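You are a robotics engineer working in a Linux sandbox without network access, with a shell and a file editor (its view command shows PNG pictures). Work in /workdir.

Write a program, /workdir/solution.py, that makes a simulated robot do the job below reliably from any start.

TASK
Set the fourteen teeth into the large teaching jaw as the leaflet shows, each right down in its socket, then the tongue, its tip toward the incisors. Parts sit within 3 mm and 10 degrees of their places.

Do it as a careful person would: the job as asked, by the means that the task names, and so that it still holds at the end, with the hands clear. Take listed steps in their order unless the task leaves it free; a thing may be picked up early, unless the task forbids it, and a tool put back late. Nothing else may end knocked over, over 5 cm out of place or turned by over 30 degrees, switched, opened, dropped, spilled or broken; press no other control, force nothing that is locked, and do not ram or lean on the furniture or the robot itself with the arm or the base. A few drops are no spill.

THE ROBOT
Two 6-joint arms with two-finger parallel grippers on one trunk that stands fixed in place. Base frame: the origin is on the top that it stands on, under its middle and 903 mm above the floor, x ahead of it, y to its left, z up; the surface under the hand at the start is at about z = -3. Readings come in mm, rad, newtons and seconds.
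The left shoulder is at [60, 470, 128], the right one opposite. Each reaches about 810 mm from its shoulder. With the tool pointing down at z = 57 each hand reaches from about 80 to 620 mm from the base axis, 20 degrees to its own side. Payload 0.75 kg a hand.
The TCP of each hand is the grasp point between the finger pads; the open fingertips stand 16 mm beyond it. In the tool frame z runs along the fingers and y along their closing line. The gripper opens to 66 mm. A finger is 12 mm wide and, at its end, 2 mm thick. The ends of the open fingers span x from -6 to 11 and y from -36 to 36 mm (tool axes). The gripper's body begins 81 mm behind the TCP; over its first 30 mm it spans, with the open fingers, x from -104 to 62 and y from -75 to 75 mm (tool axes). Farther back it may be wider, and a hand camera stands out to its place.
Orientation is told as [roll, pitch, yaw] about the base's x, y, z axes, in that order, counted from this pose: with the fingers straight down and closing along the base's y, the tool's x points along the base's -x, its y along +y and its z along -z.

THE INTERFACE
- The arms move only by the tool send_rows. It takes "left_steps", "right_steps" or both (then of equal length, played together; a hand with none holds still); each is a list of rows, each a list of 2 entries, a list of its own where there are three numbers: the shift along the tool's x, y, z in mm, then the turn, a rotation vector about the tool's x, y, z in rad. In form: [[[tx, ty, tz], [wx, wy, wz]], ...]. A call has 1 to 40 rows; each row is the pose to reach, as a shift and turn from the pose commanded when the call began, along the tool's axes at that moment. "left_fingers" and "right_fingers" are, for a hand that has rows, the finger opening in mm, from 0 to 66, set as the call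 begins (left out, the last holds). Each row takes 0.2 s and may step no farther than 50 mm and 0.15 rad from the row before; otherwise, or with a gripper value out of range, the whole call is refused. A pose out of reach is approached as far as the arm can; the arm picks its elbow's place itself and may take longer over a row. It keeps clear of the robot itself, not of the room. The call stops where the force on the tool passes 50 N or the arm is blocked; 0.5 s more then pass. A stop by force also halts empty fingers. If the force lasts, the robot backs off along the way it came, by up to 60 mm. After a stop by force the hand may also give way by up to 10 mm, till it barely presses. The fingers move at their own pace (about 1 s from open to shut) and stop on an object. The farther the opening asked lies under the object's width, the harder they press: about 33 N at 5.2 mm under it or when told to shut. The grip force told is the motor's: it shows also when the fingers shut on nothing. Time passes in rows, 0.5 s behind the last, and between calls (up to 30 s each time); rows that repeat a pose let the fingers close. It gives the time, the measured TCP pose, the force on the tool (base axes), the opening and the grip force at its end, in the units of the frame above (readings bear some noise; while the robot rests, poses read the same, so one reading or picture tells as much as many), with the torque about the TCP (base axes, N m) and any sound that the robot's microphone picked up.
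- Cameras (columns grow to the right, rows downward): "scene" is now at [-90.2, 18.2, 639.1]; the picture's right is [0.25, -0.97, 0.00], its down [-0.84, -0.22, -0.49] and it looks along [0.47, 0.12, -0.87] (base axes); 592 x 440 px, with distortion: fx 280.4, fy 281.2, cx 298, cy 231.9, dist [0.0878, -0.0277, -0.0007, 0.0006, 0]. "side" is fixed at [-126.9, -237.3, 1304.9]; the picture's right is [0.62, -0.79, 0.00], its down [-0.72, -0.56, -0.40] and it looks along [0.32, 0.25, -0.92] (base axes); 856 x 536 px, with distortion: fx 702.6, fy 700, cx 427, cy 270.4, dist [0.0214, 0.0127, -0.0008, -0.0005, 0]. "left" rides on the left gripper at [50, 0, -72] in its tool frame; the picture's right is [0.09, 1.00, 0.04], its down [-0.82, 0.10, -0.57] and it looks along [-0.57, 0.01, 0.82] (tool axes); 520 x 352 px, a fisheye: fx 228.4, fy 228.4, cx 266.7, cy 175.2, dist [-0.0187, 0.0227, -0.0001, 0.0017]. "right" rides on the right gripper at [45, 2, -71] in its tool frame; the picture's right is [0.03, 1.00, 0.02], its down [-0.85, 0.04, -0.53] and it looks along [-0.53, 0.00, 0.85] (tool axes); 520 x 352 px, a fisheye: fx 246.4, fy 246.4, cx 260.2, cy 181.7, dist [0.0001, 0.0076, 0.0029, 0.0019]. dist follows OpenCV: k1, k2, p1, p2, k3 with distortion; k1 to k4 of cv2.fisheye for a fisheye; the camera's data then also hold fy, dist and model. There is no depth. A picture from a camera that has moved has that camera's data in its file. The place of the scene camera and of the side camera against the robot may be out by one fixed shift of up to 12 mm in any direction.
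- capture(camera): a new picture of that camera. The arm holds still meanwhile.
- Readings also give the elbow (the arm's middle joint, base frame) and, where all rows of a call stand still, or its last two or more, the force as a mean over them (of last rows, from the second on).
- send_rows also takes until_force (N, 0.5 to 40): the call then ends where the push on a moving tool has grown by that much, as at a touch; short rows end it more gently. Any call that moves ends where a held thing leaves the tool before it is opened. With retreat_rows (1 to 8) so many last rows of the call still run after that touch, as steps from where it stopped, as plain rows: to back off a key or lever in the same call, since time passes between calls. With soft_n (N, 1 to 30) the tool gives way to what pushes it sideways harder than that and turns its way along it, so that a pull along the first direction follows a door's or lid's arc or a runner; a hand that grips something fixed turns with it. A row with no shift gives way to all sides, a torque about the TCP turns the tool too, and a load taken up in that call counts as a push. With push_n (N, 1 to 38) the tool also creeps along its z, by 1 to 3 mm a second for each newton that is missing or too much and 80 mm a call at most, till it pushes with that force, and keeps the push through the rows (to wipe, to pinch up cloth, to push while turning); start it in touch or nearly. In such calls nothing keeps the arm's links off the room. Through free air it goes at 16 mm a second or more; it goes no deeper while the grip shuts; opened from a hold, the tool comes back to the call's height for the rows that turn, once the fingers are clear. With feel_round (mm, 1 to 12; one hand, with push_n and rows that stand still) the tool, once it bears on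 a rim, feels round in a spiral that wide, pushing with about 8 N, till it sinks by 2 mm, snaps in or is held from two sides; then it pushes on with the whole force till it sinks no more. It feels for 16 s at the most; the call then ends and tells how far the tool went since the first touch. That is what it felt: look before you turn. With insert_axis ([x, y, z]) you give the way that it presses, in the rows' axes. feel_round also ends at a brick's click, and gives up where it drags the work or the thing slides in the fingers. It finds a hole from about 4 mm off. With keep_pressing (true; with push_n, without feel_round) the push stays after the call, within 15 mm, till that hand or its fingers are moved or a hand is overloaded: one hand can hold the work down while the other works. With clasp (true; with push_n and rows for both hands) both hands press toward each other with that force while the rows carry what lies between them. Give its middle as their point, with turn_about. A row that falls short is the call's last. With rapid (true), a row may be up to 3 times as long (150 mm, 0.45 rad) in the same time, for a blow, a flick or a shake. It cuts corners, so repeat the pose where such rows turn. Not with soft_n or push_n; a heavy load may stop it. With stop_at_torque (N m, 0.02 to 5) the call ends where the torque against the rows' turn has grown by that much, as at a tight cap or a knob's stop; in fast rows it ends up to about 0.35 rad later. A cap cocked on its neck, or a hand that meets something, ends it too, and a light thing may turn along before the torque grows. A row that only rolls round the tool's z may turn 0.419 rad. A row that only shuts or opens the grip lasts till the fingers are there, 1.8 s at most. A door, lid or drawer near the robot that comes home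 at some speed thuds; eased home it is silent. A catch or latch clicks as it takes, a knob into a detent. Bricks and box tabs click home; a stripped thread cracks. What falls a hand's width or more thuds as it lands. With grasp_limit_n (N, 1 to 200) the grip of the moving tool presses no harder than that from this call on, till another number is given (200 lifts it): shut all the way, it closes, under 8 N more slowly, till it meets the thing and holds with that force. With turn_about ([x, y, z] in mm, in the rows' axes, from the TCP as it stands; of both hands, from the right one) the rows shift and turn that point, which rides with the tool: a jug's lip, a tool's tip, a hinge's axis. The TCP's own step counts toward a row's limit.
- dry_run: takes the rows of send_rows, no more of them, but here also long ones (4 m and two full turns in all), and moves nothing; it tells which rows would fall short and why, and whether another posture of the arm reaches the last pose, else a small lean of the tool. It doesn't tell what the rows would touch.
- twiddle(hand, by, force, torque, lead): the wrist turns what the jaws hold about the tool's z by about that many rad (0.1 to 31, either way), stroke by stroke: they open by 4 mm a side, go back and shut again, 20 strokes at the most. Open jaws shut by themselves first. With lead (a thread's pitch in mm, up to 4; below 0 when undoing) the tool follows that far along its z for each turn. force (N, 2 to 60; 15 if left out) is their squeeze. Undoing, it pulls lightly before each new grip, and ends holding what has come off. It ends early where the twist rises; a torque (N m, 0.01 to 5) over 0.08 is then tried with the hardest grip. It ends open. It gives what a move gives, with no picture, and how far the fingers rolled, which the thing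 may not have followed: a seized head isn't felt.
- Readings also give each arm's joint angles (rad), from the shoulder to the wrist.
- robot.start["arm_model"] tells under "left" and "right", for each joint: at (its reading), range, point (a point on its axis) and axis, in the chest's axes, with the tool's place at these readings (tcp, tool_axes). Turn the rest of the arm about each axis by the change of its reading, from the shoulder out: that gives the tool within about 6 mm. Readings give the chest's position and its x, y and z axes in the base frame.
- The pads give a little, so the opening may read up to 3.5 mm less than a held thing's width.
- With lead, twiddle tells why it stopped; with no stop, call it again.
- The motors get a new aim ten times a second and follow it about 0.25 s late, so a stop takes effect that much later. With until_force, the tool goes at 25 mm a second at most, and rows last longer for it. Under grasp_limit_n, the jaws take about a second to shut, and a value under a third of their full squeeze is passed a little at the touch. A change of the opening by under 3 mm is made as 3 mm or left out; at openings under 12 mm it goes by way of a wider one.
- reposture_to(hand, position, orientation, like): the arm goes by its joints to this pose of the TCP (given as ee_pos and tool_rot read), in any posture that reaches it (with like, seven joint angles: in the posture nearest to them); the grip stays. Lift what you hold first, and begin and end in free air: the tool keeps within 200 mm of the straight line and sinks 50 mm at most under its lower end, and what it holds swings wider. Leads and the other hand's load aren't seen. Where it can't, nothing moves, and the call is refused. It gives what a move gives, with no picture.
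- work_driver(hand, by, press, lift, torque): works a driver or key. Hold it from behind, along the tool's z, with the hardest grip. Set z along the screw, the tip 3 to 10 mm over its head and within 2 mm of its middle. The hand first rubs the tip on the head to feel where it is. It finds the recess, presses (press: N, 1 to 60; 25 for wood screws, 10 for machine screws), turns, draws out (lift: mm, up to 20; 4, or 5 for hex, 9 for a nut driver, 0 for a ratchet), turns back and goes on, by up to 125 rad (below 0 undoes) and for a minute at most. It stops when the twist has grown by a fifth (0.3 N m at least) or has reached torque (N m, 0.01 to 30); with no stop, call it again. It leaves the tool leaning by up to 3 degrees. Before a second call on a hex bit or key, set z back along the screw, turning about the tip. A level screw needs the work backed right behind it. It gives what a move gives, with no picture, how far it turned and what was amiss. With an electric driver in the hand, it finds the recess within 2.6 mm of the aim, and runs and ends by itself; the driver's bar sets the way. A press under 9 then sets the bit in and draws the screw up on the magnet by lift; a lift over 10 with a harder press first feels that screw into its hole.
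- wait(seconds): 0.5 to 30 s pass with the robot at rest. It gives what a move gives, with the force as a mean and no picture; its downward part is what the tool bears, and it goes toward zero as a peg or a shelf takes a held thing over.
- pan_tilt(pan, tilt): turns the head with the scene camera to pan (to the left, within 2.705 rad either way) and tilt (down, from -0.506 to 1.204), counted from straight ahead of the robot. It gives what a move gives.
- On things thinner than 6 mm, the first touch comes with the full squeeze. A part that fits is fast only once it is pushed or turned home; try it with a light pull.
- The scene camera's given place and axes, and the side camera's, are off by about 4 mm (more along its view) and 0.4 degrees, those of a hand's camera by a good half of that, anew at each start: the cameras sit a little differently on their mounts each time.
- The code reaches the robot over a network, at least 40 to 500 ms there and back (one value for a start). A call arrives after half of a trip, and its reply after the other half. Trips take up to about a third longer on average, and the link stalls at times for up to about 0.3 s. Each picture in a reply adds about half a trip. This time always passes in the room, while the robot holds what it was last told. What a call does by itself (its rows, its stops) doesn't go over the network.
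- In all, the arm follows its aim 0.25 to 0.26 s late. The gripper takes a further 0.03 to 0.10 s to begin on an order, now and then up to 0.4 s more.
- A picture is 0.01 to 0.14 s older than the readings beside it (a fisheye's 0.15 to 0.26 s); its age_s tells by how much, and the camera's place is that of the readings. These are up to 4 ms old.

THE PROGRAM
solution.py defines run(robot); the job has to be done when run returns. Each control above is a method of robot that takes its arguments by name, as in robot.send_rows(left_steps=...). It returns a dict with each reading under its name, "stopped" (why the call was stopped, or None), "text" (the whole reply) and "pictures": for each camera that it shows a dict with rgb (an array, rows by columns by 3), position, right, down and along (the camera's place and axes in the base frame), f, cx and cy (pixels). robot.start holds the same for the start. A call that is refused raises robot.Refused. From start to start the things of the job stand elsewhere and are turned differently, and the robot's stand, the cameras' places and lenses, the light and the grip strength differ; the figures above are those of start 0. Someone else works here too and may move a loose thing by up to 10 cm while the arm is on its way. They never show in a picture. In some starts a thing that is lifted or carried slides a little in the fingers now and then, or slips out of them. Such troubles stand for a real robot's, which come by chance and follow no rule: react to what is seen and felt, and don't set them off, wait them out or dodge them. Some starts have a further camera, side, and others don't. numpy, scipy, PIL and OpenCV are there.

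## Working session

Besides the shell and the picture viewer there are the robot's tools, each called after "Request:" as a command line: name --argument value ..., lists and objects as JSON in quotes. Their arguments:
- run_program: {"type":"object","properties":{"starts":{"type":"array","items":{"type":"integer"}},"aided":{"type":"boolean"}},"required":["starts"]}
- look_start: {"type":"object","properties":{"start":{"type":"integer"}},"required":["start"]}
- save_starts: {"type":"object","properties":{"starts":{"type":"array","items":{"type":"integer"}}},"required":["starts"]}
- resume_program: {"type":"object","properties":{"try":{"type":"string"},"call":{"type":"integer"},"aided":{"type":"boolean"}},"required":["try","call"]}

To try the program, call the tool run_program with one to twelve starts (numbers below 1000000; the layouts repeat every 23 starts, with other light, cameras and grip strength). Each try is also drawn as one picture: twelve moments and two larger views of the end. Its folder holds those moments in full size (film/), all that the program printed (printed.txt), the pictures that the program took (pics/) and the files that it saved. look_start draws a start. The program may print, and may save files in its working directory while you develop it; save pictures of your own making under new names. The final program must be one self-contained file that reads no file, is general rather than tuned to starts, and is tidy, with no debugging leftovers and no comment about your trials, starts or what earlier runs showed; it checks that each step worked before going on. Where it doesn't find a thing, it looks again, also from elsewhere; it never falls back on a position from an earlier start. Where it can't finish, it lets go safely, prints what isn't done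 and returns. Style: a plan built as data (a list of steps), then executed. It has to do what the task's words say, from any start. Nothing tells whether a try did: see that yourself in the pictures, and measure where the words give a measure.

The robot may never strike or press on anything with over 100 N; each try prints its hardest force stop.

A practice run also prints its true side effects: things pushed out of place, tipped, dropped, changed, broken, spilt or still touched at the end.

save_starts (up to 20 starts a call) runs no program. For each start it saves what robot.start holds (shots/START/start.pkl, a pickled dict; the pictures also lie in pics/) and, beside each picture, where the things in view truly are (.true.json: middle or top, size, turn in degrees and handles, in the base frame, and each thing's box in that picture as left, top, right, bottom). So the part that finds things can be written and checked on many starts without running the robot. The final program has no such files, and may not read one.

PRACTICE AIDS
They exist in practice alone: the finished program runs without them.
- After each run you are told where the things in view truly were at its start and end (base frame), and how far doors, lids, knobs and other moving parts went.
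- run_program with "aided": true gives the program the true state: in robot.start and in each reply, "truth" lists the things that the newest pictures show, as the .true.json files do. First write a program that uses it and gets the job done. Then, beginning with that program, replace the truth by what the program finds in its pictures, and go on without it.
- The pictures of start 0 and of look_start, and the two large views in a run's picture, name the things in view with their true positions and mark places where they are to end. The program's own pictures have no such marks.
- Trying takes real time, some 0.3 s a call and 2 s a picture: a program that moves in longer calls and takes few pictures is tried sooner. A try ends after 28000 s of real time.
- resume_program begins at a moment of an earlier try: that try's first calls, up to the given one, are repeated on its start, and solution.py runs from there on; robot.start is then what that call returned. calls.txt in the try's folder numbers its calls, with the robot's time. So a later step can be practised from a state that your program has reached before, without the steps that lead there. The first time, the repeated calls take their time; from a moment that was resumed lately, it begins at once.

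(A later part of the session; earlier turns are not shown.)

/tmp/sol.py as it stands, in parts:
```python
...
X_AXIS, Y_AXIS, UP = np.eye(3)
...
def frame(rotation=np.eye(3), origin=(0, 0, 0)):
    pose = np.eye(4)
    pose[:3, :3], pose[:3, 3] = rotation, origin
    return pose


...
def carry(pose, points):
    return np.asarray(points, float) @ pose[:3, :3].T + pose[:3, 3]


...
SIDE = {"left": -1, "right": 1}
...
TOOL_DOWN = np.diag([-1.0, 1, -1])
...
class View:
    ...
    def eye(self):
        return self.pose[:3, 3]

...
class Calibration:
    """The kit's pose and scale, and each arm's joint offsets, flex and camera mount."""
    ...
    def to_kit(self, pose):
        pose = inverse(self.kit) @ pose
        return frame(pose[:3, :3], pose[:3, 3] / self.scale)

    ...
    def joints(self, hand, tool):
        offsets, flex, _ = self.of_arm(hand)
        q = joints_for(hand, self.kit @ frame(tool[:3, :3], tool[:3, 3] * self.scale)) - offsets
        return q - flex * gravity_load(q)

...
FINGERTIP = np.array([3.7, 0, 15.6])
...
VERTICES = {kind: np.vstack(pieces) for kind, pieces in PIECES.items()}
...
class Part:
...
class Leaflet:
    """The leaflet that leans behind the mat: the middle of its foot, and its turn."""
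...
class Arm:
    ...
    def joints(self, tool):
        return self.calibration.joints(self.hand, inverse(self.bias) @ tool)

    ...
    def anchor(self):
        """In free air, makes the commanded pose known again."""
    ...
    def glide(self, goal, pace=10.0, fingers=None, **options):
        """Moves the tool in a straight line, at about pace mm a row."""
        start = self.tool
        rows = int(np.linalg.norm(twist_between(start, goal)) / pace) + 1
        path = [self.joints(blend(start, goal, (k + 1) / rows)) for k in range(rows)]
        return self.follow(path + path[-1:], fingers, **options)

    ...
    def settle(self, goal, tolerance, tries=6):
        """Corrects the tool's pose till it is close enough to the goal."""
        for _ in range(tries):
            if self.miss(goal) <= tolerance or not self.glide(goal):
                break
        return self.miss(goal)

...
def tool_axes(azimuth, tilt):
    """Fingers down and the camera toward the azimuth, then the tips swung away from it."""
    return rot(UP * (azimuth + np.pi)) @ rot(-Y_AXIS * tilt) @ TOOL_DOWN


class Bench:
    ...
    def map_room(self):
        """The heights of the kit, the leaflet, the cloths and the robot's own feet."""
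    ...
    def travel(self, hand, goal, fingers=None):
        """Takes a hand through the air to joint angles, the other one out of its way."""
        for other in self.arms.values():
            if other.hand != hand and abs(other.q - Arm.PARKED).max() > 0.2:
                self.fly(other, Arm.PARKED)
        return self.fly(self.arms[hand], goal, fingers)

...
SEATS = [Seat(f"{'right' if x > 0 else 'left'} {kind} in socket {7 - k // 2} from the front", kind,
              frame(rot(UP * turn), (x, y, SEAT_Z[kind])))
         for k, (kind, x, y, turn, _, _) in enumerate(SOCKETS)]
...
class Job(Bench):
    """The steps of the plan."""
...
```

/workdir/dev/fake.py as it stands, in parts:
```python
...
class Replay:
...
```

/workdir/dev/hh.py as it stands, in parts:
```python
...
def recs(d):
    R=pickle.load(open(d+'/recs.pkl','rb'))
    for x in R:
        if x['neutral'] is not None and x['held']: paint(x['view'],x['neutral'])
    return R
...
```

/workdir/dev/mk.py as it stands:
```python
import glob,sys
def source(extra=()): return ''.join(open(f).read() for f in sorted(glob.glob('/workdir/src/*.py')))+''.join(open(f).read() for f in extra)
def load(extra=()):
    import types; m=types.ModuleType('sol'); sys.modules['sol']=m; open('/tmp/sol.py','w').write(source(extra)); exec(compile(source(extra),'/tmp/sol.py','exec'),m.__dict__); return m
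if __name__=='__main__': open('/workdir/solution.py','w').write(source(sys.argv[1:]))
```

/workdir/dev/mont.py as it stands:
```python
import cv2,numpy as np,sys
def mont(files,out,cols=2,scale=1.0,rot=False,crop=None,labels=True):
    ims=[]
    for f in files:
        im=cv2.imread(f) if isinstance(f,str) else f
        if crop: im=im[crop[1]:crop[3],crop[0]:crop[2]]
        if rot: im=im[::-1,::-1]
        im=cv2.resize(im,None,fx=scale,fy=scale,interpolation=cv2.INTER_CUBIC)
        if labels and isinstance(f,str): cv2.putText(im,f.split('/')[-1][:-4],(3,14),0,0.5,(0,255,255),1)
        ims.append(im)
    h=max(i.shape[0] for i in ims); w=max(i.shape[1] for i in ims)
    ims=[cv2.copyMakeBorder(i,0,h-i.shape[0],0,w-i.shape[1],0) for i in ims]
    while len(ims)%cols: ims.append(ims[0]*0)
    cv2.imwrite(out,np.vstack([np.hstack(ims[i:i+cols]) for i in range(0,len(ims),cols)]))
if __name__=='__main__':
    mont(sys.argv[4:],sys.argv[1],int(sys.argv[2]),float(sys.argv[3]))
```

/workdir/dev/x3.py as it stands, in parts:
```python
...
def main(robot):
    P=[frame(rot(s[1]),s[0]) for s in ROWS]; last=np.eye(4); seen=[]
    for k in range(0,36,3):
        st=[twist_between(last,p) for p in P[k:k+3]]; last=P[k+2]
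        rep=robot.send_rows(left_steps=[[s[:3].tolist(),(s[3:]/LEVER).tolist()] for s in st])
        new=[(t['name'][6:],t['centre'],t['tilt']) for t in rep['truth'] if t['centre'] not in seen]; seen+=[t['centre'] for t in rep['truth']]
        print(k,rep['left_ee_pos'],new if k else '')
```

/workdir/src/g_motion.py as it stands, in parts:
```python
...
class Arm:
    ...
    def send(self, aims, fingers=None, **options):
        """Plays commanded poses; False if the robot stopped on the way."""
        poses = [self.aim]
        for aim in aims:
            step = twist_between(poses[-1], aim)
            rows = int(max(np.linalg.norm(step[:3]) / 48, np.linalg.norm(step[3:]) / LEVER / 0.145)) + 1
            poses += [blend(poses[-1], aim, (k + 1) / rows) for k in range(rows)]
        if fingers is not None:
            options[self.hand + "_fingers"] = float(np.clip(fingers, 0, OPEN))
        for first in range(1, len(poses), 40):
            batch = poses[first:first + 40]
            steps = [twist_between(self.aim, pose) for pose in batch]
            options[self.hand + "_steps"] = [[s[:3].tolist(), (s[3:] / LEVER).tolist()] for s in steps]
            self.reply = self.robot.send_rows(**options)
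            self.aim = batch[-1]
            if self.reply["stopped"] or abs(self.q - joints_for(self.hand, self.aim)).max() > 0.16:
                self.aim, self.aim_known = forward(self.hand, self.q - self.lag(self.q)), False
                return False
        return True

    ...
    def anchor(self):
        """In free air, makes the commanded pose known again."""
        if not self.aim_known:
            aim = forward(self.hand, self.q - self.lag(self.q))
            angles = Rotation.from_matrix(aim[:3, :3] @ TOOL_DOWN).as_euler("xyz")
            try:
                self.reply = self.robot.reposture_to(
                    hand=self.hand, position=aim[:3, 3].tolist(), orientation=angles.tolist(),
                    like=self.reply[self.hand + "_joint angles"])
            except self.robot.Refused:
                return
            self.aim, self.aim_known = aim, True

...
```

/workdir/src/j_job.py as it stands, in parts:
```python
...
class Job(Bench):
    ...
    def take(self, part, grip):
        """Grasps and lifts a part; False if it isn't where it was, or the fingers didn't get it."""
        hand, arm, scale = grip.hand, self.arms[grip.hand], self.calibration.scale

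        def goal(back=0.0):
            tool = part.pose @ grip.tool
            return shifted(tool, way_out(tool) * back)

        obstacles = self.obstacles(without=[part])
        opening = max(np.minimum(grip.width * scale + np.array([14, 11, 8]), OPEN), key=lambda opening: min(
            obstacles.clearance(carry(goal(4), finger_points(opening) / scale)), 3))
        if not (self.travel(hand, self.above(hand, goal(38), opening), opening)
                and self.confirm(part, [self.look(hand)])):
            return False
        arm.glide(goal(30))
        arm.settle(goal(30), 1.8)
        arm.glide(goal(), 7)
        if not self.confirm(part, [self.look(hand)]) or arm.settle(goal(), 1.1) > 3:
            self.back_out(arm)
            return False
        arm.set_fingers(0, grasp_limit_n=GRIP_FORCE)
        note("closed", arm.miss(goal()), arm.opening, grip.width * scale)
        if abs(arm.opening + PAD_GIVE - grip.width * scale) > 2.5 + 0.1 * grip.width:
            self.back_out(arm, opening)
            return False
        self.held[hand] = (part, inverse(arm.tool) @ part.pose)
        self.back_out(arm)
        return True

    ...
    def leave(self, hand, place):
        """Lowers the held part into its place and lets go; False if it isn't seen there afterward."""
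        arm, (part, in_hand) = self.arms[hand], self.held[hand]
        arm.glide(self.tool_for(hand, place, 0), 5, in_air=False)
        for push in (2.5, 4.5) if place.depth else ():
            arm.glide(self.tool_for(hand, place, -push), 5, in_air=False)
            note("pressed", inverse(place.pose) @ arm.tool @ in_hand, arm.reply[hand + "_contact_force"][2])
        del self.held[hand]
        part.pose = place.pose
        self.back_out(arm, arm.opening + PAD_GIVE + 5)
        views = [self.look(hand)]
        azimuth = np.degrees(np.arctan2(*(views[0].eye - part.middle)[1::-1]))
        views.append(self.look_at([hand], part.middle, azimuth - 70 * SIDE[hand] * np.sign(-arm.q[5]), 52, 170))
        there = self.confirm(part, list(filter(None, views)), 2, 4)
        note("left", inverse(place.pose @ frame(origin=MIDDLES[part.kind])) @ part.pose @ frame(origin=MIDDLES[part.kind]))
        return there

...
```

```bash
cd /workdir && export OMP_NUM_THREADS=1 && cat > dev/t26.py <<'EOF'
import sys; sys.path.insert(0,'dev'); from fake import *
np.set_printoptions(precision=1,suppress=True,linewidth=200)
for d in sys.argv[1:]:
    r=Replay(d); last=r.start; D=[]
    for k,(n,kw,rep) in enumerate(r.L):
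        if n=='send_rows' and 'grasp_limit_n' in kw:
            h='left' if 'left_steps' in kw else 'right'
            e=np.subtract(rep[h+'_ee_pos'],last[h+'_ee_pos']); D.append(e)
            if np.linalg.norm(e)>2.6: print(k,h,e,1000*np.subtract(rep[h+'_joint angles'],last[h+'_joint angles']),np.array(rep[h+'_contact_force']),'prev',r.L[k-1][0])
        if isinstance(rep,dict) and 'left_ee_pos' in rep: last=rep
    D=np.array(D); print(d,len(D),'mean',D.mean(0),'std',D.std(0),np.sort(np.linalg.norm(D,axis=1)))
print(r.L[k][2]['text'])
EOF
python3 dev/t26.py runs/012_start*
```

```text
465 left [-1.7  0.9 -2.1] [ 4.  0.  0.  8. -1. -6.  2.] [ 0.4 -1.1  4.5] prev capture
runs/012_start0 19 mean [-0.3 -0.  -0.5] std [0.5 0.3 0.8] [0.  0.  0.2 0.4 0.4 0.5 0.6 0.6 0.6 0.6 0.7 0.7 0.8 1.  1.1 1.2 1.8 2.5 2.8]
runs/012_start14 17 mean [ 0.1 -0.  -0.1] std [0.5 0.4 0.5] [0.  0.3 0.4 0.4 0.4 0.5 0.5 0.5 0.6 0.6 0.7 0.8 0.8 1.1 1.2 1.5 1.6]
131 right [-0.2  1.7  2.2] [ 0. -1.  0. -4.  3. -5. -8.] [ 4.7  7.1 -0.5] prev send_rows
265 right [-0.8 -1.8 -4.7] [ 0.  8.  0. -4.  0. 12.  0.] [-4.7 -6.5  0. ] prev capture
532 right [-1.7 -1.7 -1.6] [  0.   2.   0.   2.  -4.   5. -12.] [-0.9  0.3  6. ] prev send_rows
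557 right [ 3.1 -0.9 -0.4] [-5.  3.  0. -3.  3.  7. -8.] [ 1.3 -6.3  5.9] prev send_rows
702 right [ 0.7  0.  -2.8] [ 1.  4.  0.  2. -5. -5.  9.] [0.8 4.4 4.1] prev capture
runs/012_start15 29 mean [ 0.  -0.2 -0.6] std [0.9 0.8 1.2] [0.1 0.1 0.5 0.5 0.6 0.6 0.6 0.7 0.8 0.8 0.9 0.9 1.  1.1 1.4 1.4 1.4 1.4 1.5 1.6 1.6 1.6 1.8 2.  2.8 2.9 2.9 3.3 5.1]
128 right [-0.4 -0.3 -2.8] [ 3.  0.  0.  8. -5. -7.  7.] [3.9 2.5 1.4] prev capture
runs/012_start8 19 mean [-0.2  0.3 -0.4] std [0.6 0.5 0.7] [0.  0.3 0.5 0.6 0.6 0.7 0.7 0.9 0.9 0.9 0.9 1.  1.1 1.3 1.3 1.3 1.6 1.7 2.8]
time_s: 1212.2
left_ee_pos: [279.2, 447.6, 299.8]
left_tool_rot: [-0.002, -0.201, -0.101]
left_contact_force: [2.4, -0.3, 2.6]
left_wrist_torque: [0.0, -0.01, 0.01]
left_width: 66.0
left_grip_force: 0.0
left_joint angles: [0.099, -0.557, 0.0, 1.854, 0.002, 1.646, -0.002]
left_elbow: [-47.9, 481.2, 413.9]
right_ee_pos: [280.3, -448.0, 301.1]
right_tool_rot: [0.005, -0.197, 0.099]
right_contact_force: [2.5, 0.6, 2.9]
right_wrist_torque: [0.03, -0.04, 0.05]
right_width: 65.6
right_grip_force: 0.1
right_joint angles: [0.093, -0.55, 0.0, 1.843, 0.007, 1.653, -0.007]
right_elbow: [-46.0, -479.9, 414.9]
right joints allow a turn about the tool's z of: [2.967, -2.967]
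chest position: [0.2, -0.0, 128.0]
chest axes: [[1.0, 0.0, 0.0], [0.0, 1.0, 0.0], [0.0, 0.0, 1.0]]
head pan, tilt: [-0.002, 1.002]
```

```bash
cd /workdir && wc -l dev/ex*.py dev/x*.py && cat dev/x1.py dev/x2.py dev/x3.py | cut -c1-200 | head -90; grep -n "reposture\|until_force\|soft_n\|push_n" dev/ex*.py | cut -c1-200
```

```text
   26 dev/ex1.py
   16 dev/ex2.py
   43 dev/ex3.py
   24 dev/ex4.py
   52 dev/exbase.py
    5 dev/x1.py
   35 dev/x2.py
    9 dev/x3.py
  210 total
def main(robot):
    b=Bench(robot); b.find_kit(); b.survey(); c=b.calibration
    print('share',np.array([v.share for v in b.views])*100, 'kit',c.values[:3],np.degrees(c.values[3]).round(1),c.scale.round(3))
    for h in SIDE: a=c.of_arm(h); print(h,a[0]*1000,a[1]*1000,a[2])
    print(np.array([twist_between(c.camera(h,q),cam) for h,q,cam,w,s in c.sightings]).std(0))
def fmt(T):
    r=np.degrees(Rotation.from_matrix(T[:3,:3]).as_rotvec()); return '[%.1f %.1f %.1f|%.1f %.1f %.1f]'%(*T[:3,3],*r)
def force(arm): return np.array(arm.reply[arm.hand+'_contact_force'])
def refit(b,view,part,stiff,reaches=(8,5,3,2,2)):
    old=part.pose; m,n=fit(part,[(view,free_of(view,[p for p in b.parts if p is not part]))],stiff,reaches)
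    P=frame(origin=MIDDLES[part.kind]); return f'{m:.2f}/{n} '+fmt(inverse(old@P)@part.pose@P)
def do(b,mv):
    part,grip,place=mv.part,mv.grip,mv.place; h=grip.hand; arm=b.arms[h]; c=b.calibration; M=MIDDLES[part.kind]
    print('==',len(b.robot.log),place.seat.name,h,'from',part.pose[:3,3],'grip y',grip.tool[:3,1],'tilt',round(degrees_between(grip.tool[:3,2],-UP)),'cost',round(mv.cost,1))
    T=part.pose@grip.tool; hov=shifted(T,way_out(T)*45)
    b.travel(h,c.joints(h,hov),OPEN); v=b.look(h); print(' hover',round(v.share,2),round(arm.miss(hov),1),refit(b,v,part,spring(M,.7,(1,1,3))))
    T=part.pose@grip.tool; op=min(OPEN,grip.width*c.scale+12)
    arm.glide(shifted(T,way_out(T)*28),fingers=op); m0=arm.settle(shifted(T,way_out(T)*28),1.5); arm.glide(T,6); m1=arm.miss(T); n=len(b.robot.log); m2=arm.settle(T,.7); n=len(b.robot.log)-n
    v=b.look(h); print(' at',round(v.share,2),np.array([m0,m1,m2]),n,refit(b,v,part,spring(M,.7,(1,1,3))))
    arm.set_fingers(0,grasp_limit_n=GRIP); w=arm.opening; inh=inverse(arm.tool)@part.pose; b.held[h]=(part,inh)
    arm.glide(shifted(arm.tool,UP*45),8); v=b.look(h); part.pose=arm.tool@inh
    print(' held w',round(w,1),'of',round(grip.width*c.scale,1),'F',arm.reply[h+'_grip_force'],refit(b,v,part,spring(M,1,6),(10,7,5,3,2,2)))
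    if arm.opening<5: b.held.pop(h); b.parts.remove(part); return
    inh=inverse(arm.tool)@part.pose; b.held[h]=(part,inh); depth=place.mouth-place.pose[2,3]
    goal=lambda z: shifted(place.pose,UP*z)@inverse(inh)
    b.travel(h,c.joints(h,goal(depth+35))); arm.glide(goal(depth+6),8); v=b.look(h); part.pose=arm.tool@inh
    print(' above',round(v.share,2),refit(b,v,part,spring(M,.7,3))); inh=inverse(arm.tool)@part.pose; b.held[h]=(part,inh)
    arm.settle(goal(depth+3),1); s=''
    for z in (depth*.55,depth*.25,3,0,-2,-4):
        arm.glide(goal(z),5,in_air=False); s+=f' z{z:.0f}:{(inverse(place.pose)@arm.tool@inh)[:3,3]}F{force(arm)[2]:.0f}'
    print(s); v=b.look(h); part.pose=arm.tool@inh; print(' down',round(v.share,2),refit(b,v,part,spring(M,1.5,4)),fmt(inverse(place.pose)@part.pose))
    arm.set_fingers(min(OPEN,grip.width*c.scale+6)); b.held.pop(h); arm.glide(shifted(arm.tool,UP*40),6); arm.set_fingers(OPEN)
    v=b.look(h); print(' seated',refit(b,v,part,spring(M,(.5,.5,3),4))[:8],fmt(inverse(place.pose)@part.pose)); part.seated=True; place.seat.part=part
GRIP=15
def main(robot):
    b=Bench(robot); b.find_kit(); b.survey(); seats=jaw_seats(); print(len(b.parts),'parts',b.calibration.scale); main.b=b
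    for kind in ('molar','molar','premolar','canine','incisor','incisor','tongue'):
        mv=[m for p in b.parts if p.kind==kind and not p.seated for m in Planner(b,p).direct_moves([s for s in seats if s.kind==kind and not s.part])]
        if mv: do(b,min(mv,key=lambda m:m.cost))
        else: print('no move',kind)

ROWS=[[[0.4930783140128483, -0.28421179806580454, -0.323460981751424], [0.0027025023868702687, 0.000999386812572536, -0.021136358405221274]], [[5.907468020343401, -6.449947559951326, 5.315571641636652
def main(robot):
    P=[frame(rot(s[1]),s[0]) for s in ROWS]; last=np.eye(4); seen=[]
    for k in range(0,36,3):
        st=[twist_between(last,p) for p in P[k:k+3]]; last=P[k+2]
        rep=robot.send_rows(left_steps=[[s[:3].tolist(),(s[3:]/LEVER).tolist()] for s in st])
        new=[(t['name'][6:],t['centre'],t['tilt']) for t in rep['truth'] if t['centre'] not in seen]; seen+=[t['centre'] for t in rep['truth']]
        print(k,rep['left_ee_pos'],new if k else '')
dev/exbase.py:20:        r=s.robot.reposture_to(hand=s.n,position=list(map(float,p)),orientation=list(map(float,to_rpy(R))))
```

```bash
cd /workdir && export OMP_NUM_THREADS=1 && python3 - <<'EOF'
import sys; sys.path.insert(0,'dev')
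from hh import *
R=pickle.load(open('runs/012_start15/recs.pkl','rb'))
open('dev/x4.py','w').write('''
VALUES=%r
def main(robot):
    b=Job(robot); c=b.calibration=Calibration(np.eye(4),{h:(np.eye(4),np.zeros((6,6))) for h in SIDE}); c.values=np.array(VALUES)
    for a in b.arms.values(): a.calibration=c
    b.parts=[Part(s.kind,s.pose) for s in SEATS]; b.leaflet=Leaflet(0,160,0,222); b.map_room(); arm=b.arms['right']
    def at(p): A=tool_axes(-np.pi/2,0); return frame(A,p-A@FINGERTIP)
    b.travel('right',c.joints('right',at(np.array([170,-100,90]))),0)
    Z=[[0,0,0],[0,0,0]]; U=[[0,0,-10],[0,0,0]]
    def series(name,f,n=10):
        P=np.array([f()['right_ee_pos'] for _ in range(n)]); print(name,P.mean(0),'std',P.std(0),'step',np.linalg.norm(np.diff(P,axis=0),axis=1))
    series('zero',lambda:robot.send_rows(right_steps=[Z,Z]))
    series('zero1',lambda:robot.send_rows(right_steps=[Z]))
    series('zero10',lambda:robot.send_rows(right_steps=[Z]*10))
    series('other',lambda:robot.send_rows(left_steps=[Z]*2),5)
    series('wait',lambda:robot.wait(seconds=2),5)
    series('updown',lambda:robot.send_rows(right_steps=[U,U,Z,Z]))
    series('updown uf',lambda:robot.send_rows(right_steps=[U,U,Z,Z],until_force=30))
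    series('updown soft',lambda:robot.send_rows(right_steps=[U,U,Z,Z],soft_n=5))
    def rp():
        robot.send_rows(right_steps=[U,U]); aim=arm.aim
        return robot.reposture_to(hand='right',position=aim[:3,3].tolist(),orientation=Rotation.from_matrix(aim[:3,:3]@TOOL_DOWN).as_euler('xyz').tolist(),like=arm.reply['right_joint angles'])
    series('repost',rp); arm.reply=rp(); 
    def truth(k,p):
        T=[t for t in robot.capture(camera='right')['truth'] if t['name'].endswith(k)]
        t=min(T,key=lambda t:np.linalg.norm(c.to_kit(frame(origin=t['centre']))[:2,3]-p[:2])); return t['centre'],t.get('foot_top_z')
    for s in (SEATS[2],SEATS[4],SEATS[8],SEATS[12],SEATS[14]):
        top=carry(s.pose,UP*VERTICES[s.kind][:,2].max())
        b.travel('right',c.joints('right',at(top+25*UP)),2); b.arms['right'].glide(at(top+5*UP)); arm.settle(at(top+5*UP),.8,10); out=[truth(s.kind,top)]
        for d in (1,4,7,10,13):
            arm.glide(at(top-d*UP),5,in_air=False); out.append((carry(arm.tool,FINGERTIP)-top).round(1).tolist()+[arm.reply['right_contact_force'][2]])
            if arm.reply['right_contact_force'][2]>32: break
        arm.glide(at(top+25*UP)); print(s.kind,*out,truth(s.kind,top))
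'''%R[-1]['values'].tolist())
EOF
python3 dev/mk.py dev/log.py dev/x4.py
```

```text
(no output)
```

Request:
resume_program --try "012_start15" --call 771 --aided true

```text
start 15: the program ran to its end; ended at 1944 s after 158 calls; force stops 0; side effects: none; picture: runs/013_start15/film.png
truly, at the start (base frame, mm): large incisor middle [271.0, 68.0, 31.0], turned 40.0 degrees; large incisor middle [316.0, -263.0, 30.0], turned 171.0 degrees; large canine middle [337.0, 164.0, 32.0], turned -177.0 degrees; large premolar middle [398.0, -394.0, 20.0], turned -82.0 degrees; large premolar middle [498.0, 116.0, 20.0], turned -73.0 degrees; large molar middle [325.0, -302.0, 25.0], turned 174.0 degrees; large molar middle [209.0, -72.0, 17.0], turned 69.0 degrees; large incisor middle [299.0, -363.0, 27.0], turned 178.0 degrees; large incisor middle [381.0, 125.0, 27.0], turned -73.0 degrees; large canine middle [263.0, -262.0, 35.0], turned 131.0 degrees; large premolar middle [216.0, 97.0, 20.0], turned 148.0 degrees; large premolar middle [202.0, -234.0, -1.0], turned -26.0 degrees; large molar middle [452.0, 63.0, 30.0], turned 108.0 degrees; large molar middle [316.0, 111.0, 25.0], turned 157.0 degrees; model tongue middle [470.0, -357.0, 21.0], turned 78.0 degrees; rumpled scrub top middle [365.0, 383.0, 35.0], its own corners (two of the hem, then the upper outer ends) [[371.0, 289.0, -5.0], [346.0, 394.0, -7.0], [492.0, 299.0, 4.0], [303.0, 315.0, -7.0]], the middle of its top edge [400.0, 492.0, -4.0], 12% lying open
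truly, at the end (base frame, mm): large incisor middle [307.0, -104.0, 54.0], turned 96.0 degrees; large incisor middle [311.0, -122.0, 54.0], turned 115.0 degrees; large canine middle [324.0, -55.0, 52.0], turned 42.0 degrees; large premolar middle [337.0, -151.0, 51.0], turned 145.0 degrees; large premolar middle [360.0, -32.0, 51.0], turned -158.0 degrees; large molar middle [413.0, -178.0, 52.0], turned 171.0 degrees; large molar middle [382.0, -171.0, 52.0], turned -14.0 degrees; large incisor middle [306.0, -88.0, 54.0], turned -100.0 degrees; large incisor middle [312.0, -70.0, 54.0], turned -118.0 degrees; large canine middle [321.0, -138.0, 52.0], turned 131.0 degrees; large premolar middle [341.0, -42.0, 51.0], turned -149.0 degrees; large premolar middle [356.0, -163.0, 51.0], turned 154.0 degrees; large molar middle [417.0, -20.0, 52.0], turned -177.0 degrees; large molar middle [386.0, -25.0, 52.0], turned 13.0 degrees; model tongue middle [403.0, -99.0, 39.0], turned 179.0 degrees; large teaching jaw middle [367.0, -98.0, 28.0], turned -92.0 degrees
zero [ 266.9 -261.1  103.5] std [0. 0. 0.] step [0. 0. 0. 0. 0. 0. 0. 0. 0.]
zero1 [ 266.9 -261.1  103.5] std [0. 0. 0.] step [0. 0. 0. 0. 0. 0. 0. 0. 0.]
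zero10 [ 266.9 -261.1  103.4] std [0. 0. 0.] step [0. 0. 0. 0. 0. 0. 0. 0. 0.]
other [ 266.9 -261.1  103.4] std [0. 0. 0.] step [0. 0. 0. 0.]
wait [ 266.9 -261.1  103.4] std [0. 0. 0.] step [0. 0. 0. 0.]
updown [ 266.6 -261.2  104.1] std [0.3 0.3 0.4] step [0.3 0.3 0.2 0.9 1.  1.7 0.5 0.7 0.2]
updown uf [ 266.7 -261.2  103.9] std [0.2 0.2 0.4] step [0.5 0.6 0.4 0.2 0.4 0.6 0.4 0.5 0.6]
updown soft [ 266.4 -261.4  104.1] std [0.2 0.2 0.3] step [0.6 0.4 0.8 0.5 0.5 0.1 0.3 0.3 0.5]
repost [ 266.6 -261.1  104.3] std [0.2 0.2 0.2] step [0.6 0.3 0.3 0.2 0.2 0.3 0.7 0.2 0.5]
molar ([381.0, -172.0, 52.0], [27.0, 78.0]) [-0.0, -0.1, -0.0, 7.4] [-0.4, 0.1, -0.0, 11.9] [-0.5, 0.2, -0.0, 14.8] [-0.7, 0.2, -0.0, 16.8] [-0.8, 0.3, 0.1, 18.7] ([381.0, -172.0, 52.0], [27.0, 78.0])
premolar ([356.0, -163.0, 51.0], [23.0, 80.0]) [0.6, 0.6, -0.5, 4.2] [0.2, 0.8, -0.5, 10.7] [0.0, 0.7, -0.5, 14.0] [-0.2, 0.7, -0.5, 17.6] [-0.2, 0.8, -0.6, 19.8] ([356.0, -163.0, 51.0], [23.0, 80.0])
canine ([321.0, -138.0, 52.0], [20.0, 85.0]) [-0.5, 0.6, 0.3, 4.0] [-0.8, 0.7, 0.1, 9.3] [-1.1, 0.7, -0.0, 15.4] [-1.2, 0.7, -0.0, 16.7] [-1.3, 0.7, -0.1, 18.8] ([321.0, -138.0, 52.0], [20.0, 85.0])
incisor ([307.0, -105.0, 54.0], [26.0, 81.0]) [-0.9, -0.8, 0.5, 3.6] [-1.3, -0.9, 0.4, 9.4] [-1.3, -0.9, 0.4, 13.4] [-1.5, -0.9, 0.4, 17.3] [-2.3, -0.3, 0.5, 20.7] ([307.0, -104.0, 54.0], [26.0, 81.0])
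tongue ([402.0, -99.0, 39.0], [17.0, 60.0]) [0.0, 0.3, -0.9, 2.7] [-0.4, 0.6, -2.3, 7.0] [-1.0, 0.5, -2.3, 8.0] [-1.0, 0.5, -2.2, 9.6] [-0.8, 0.5, -2.3, 13.5] ([403.0, -99.0, 39.0], [17.0, 60.0])
real 198 cpu 3
```

```bash
cd /workdir && python3 - <<'EOF'
s=open('dev/x4.py').read()
a=s.index("    series('zero',"); b=s.index("    def rp():")
s=s[:a]+'''    E=[[1e-12,0,1e-12],[0,1e-15,0]]; import itertools; W=itertools.cycle((30,15)); W2=itertools.cycle((30,0))
    series('tiny',lambda:robot.send_rows(right_steps=[E]*4),6)
    series('fingers',lambda:robot.send_rows(right_steps=[Z]*4,right_fingers=next(W)),8)
    series('fingers tiny',lambda:robot.send_rows(right_steps=[E]*4,right_fingers=next(W)),8)
    series('fingers limit',lambda:robot.send_rows(right_steps=[Z]*4,right_fingers=next(W2),grasp_limit_n=20),8)
    for d in (0.05,0.5,2,5,10,30):
        def ud(**kw):
            robot.send_rows(right_steps=[[[0,0,-d],[0,0,0]]]*2,**kw); return robot.send_rows(right_steps=[[[0,0,d],[0,0,0]]]*2,**kw)
        series('two calls %s'%d,ud,8)
        if d==10: series('  soft',lambda:ud(soft_n=3),8); series('  uf',lambda:ud(until_force=30),8)
'''+s[b:]
s=s.replace("series('repost',rp); ","")
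s=s.replace("for d in (1,4,7,10,13):","for d in (1,):").replace("            if arm.reply['right_contact_force'][2]>32: break\n","""        for n in (20,36):
            arm.reply=robot.send_rows(right_steps=[Z]*12,push_n=n); out.append((carry(arm.tool,FINGERTIP)-top).round(1).tolist()+[arm.reply['right_contact_force'][2]])
        arm.reply=robot.send_rows(right_steps=[[[0,0,-20],[0,0,0]],[[0,0,-40],[0,0,0]],[[0,0,-55],[0,0,0]]]); out.append((carry(arm.tool,FINGERTIP)-top).round(1).tolist()); arm.aim_known=False; arm.anchor()
""")
open('dev/x4.py','w').write(s)
EOF
python3 dev/mk.py dev/log.py dev/x4.py
```

```text
(no output)
```

Request:
resume_program --try "012_start15" --call 771 --aided true

```text
start 15: the program ran to its end; ended at 2017 s after 220 calls; force stops 0; side effects: none; picture: runs/014_start15/film.png
truly, at the start (base frame, mm): large incisor middle [271.0, 68.0, 31.0], turned 40.0 degrees; large incisor middle [316.0, -263.0, 30.0], turned 171.0 degrees; large canine middle [337.0, 164.0, 32.0], turned -177.0 degrees; large premolar middle [398.0, -394.0, 20.0], turned -82.0 degrees; large premolar middle [498.0, 116.0, 20.0], turned -73.0 degrees; large molar middle [325.0, -302.0, 25.0], turned 174.0 degrees; large molar middle [209.0, -72.0, 17.0], turned 69.0 degrees; large incisor middle [299.0, -363.0, 27.0], turned 178.0 degrees; large incisor middle [381.0, 125.0, 27.0], turned -73.0 degrees; large canine middle [263.0, -262.0, 35.0], turned 131.0 degrees; large premolar middle [216.0, 97.0, 20.0], turned 148.0 degrees; large premolar middle [202.0, -234.0, -1.0], turned -26.0 degrees; large molar middle [452.0, 63.0, 30.0], turned 108.0 degrees; large molar middle [316.0, 111.0, 25.0], turned 157.0 degrees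; model tongue middle [470.0, -357.0, 21.0], turned 78.0 degrees; rumpled scrub top middle [365.0, 383.0, 35.0], its own corners (two of the hem, then the upper outer ends) [[371.0, 289.0, -5.0], [346.0, 394.0, -7.0], [492.0, 299.0, 4.0], [303.0, 315.0, -7.0]], the middle of its top edge [400.0, 492.0, -4.0], 12% lying open
truly, at the end (base frame, mm): large incisor middle [308.0, -103.0, 54.0], turned 96.0 degrees; large incisor middle [312.0, -121.0, 54.0], turned 115.0 degrees; large canine middle [325.0, -54.0, 52.0], turned 42.0 degrees; large premolar middle [339.0, -150.0, 51.0], turned 145.0 degrees; large premolar middle [361.0, -31.0, 51.0], turned -158.0 degrees; large molar middle [415.0, -177.0, 52.0], turned 172.0 degrees; large molar middle [383.0, -170.0, 52.0], turned -16.0 degrees; large incisor middle [308.0, -86.0, 54.0], turned -99.0 degrees; large incisor middle [313.0, -69.0, 54.0], turned -118.0 degrees; large canine middle [322.0, -137.0, 52.0], turned 131.0 degrees; large premolar middle [342.0, -41.0, 51.0], turned -149.0 degrees; large premolar middle [358.0, -161.0, 51.0], turned 154.0 degrees; large molar middle [418.0, -18.0, 52.0], turned -177.0 degrees; large molar middle [387.0, -23.0, 52.0], turned 14.0 degrees; model tongue middle [404.0, -97.0, 39.0], turned 178.0 degrees; large teaching jaw middle [368.0, -96.0, 28.0], turned -91.0 degrees
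tiny [ 266.9 -261.4  103.8] std [0. 0. 0.] step [0. 0. 0. 0. 0.]
fingers [ 265.9 -261.1  102.5] std [0.5 0.1 0.4] step [0.7 0.9 0.5 0.  0.  0.  0. ]
fingers tiny [ 265.6 -261.1  102.2] std [0. 0. 0.] step [0. 0. 0. 0. 0. 0. 0.]
fingers limit [ 265.6 -261.1  102.2] std [0. 0. 0.] step [0. 0. 0. 0. 0. 0. 0.]
two calls 0.05 [ 265.6 -261.2  102.2] std [0. 0. 0.] step [0.  0.1 0.  0.  0.  0.  0. ]
two calls 0.5 [ 265.6 -261.2  102.2] std [0. 0. 0.] step [0.  0.  0.1 0.  0.  0.1 0. ]
two calls 2 [ 265.6 -261.2  102.2] std [0.  0.1 0. ] step [0.  0.  0.  0.  0.  0.2 0.1]
two calls 5 [ 265.6 -261.3  102.2] std [0.1 0.1 0.1] step [0.2 0.2 0.3 0.2 0.2 0.1 0.3]
two calls 10 [ 266.  -260.7  104.1] std [0.3 0.2 0.2] step [0.7 0.2 0.4 0.2 0.6 0.5 0.3]
  soft [ 266.1 -260.7  104.3] std [0.2 0.2 0.2] step [0.6 0.6 0.6 0.1 0.9 0.4 0.4]
  uf [ 265.9 -260.8  104.4] std [0.2 0.2 0.4] step [0.3 0.4 0.3 0.8 0.5 0.9 0.5]
two calls 30 [ 265.6 -261.2  104.2] std [0.4 0.4 0.4] step [0.8 0.6 1.8 1.1 0.8 0.5 0.4]
molar ([381.0, -172.0, 52.0], [27.0, 78.0]) [0.5, -0.4, 0.0, 3.9] [-0.5, -0.1, 0.1, 21.4] [-1.6, 0.3, -0.1, 36.7] [3.8, -3.7, 15.4] ([382.0, -171.0, 52.0], [27.0, 78.0])
premolar ([356.0, -163.0, 51.0], [23.0, 80.0]) [-0.4, 1.3, -0.6, 3.7] [-1.1, 1.5, -0.7, 20.8] [-2.1, 2.0, -0.8, 37.6] [4.4, -2.5, 15.0] ([356.0, -163.0, 51.0], [23.0, 80.0])
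canine ([321.0, -138.0, 52.0], [20.0, 85.0]) [-0.1, -0.2, 0.1, 5.0] [-2.5, 0.7, -0.9, 20.9] [-5.5, 2.2, 0.1, 38.3] [4.1, -2.5, 14.6] ([322.0, -137.0, 52.0], [20.0, 85.0])
incisor ([307.0, -105.0, 54.0], [26.0, 81.0]) [-0.6, 0.2, 0.7, 3.9] [-1.9, 0.4, 0.4, 21.4] [-4.7, 0.8, 0.4, 38.0] [3.1, -3.2, 14.0] ([307.0, -103.0, 54.0], [26.0, 81.0])
tongue ([403.0, -98.0, 39.0], [17.0, 60.0]) [0.7, -0.9, -2.1, 2.4] [-1.4, -0.6, -2.5, 21.1] [-2.6, -0.3, -2.6, 37.8] [3.3, -3.1, 9.8] ([404.0, -97.0, 39.0], [17.0, 60.0])
real 267 cpu 2
```

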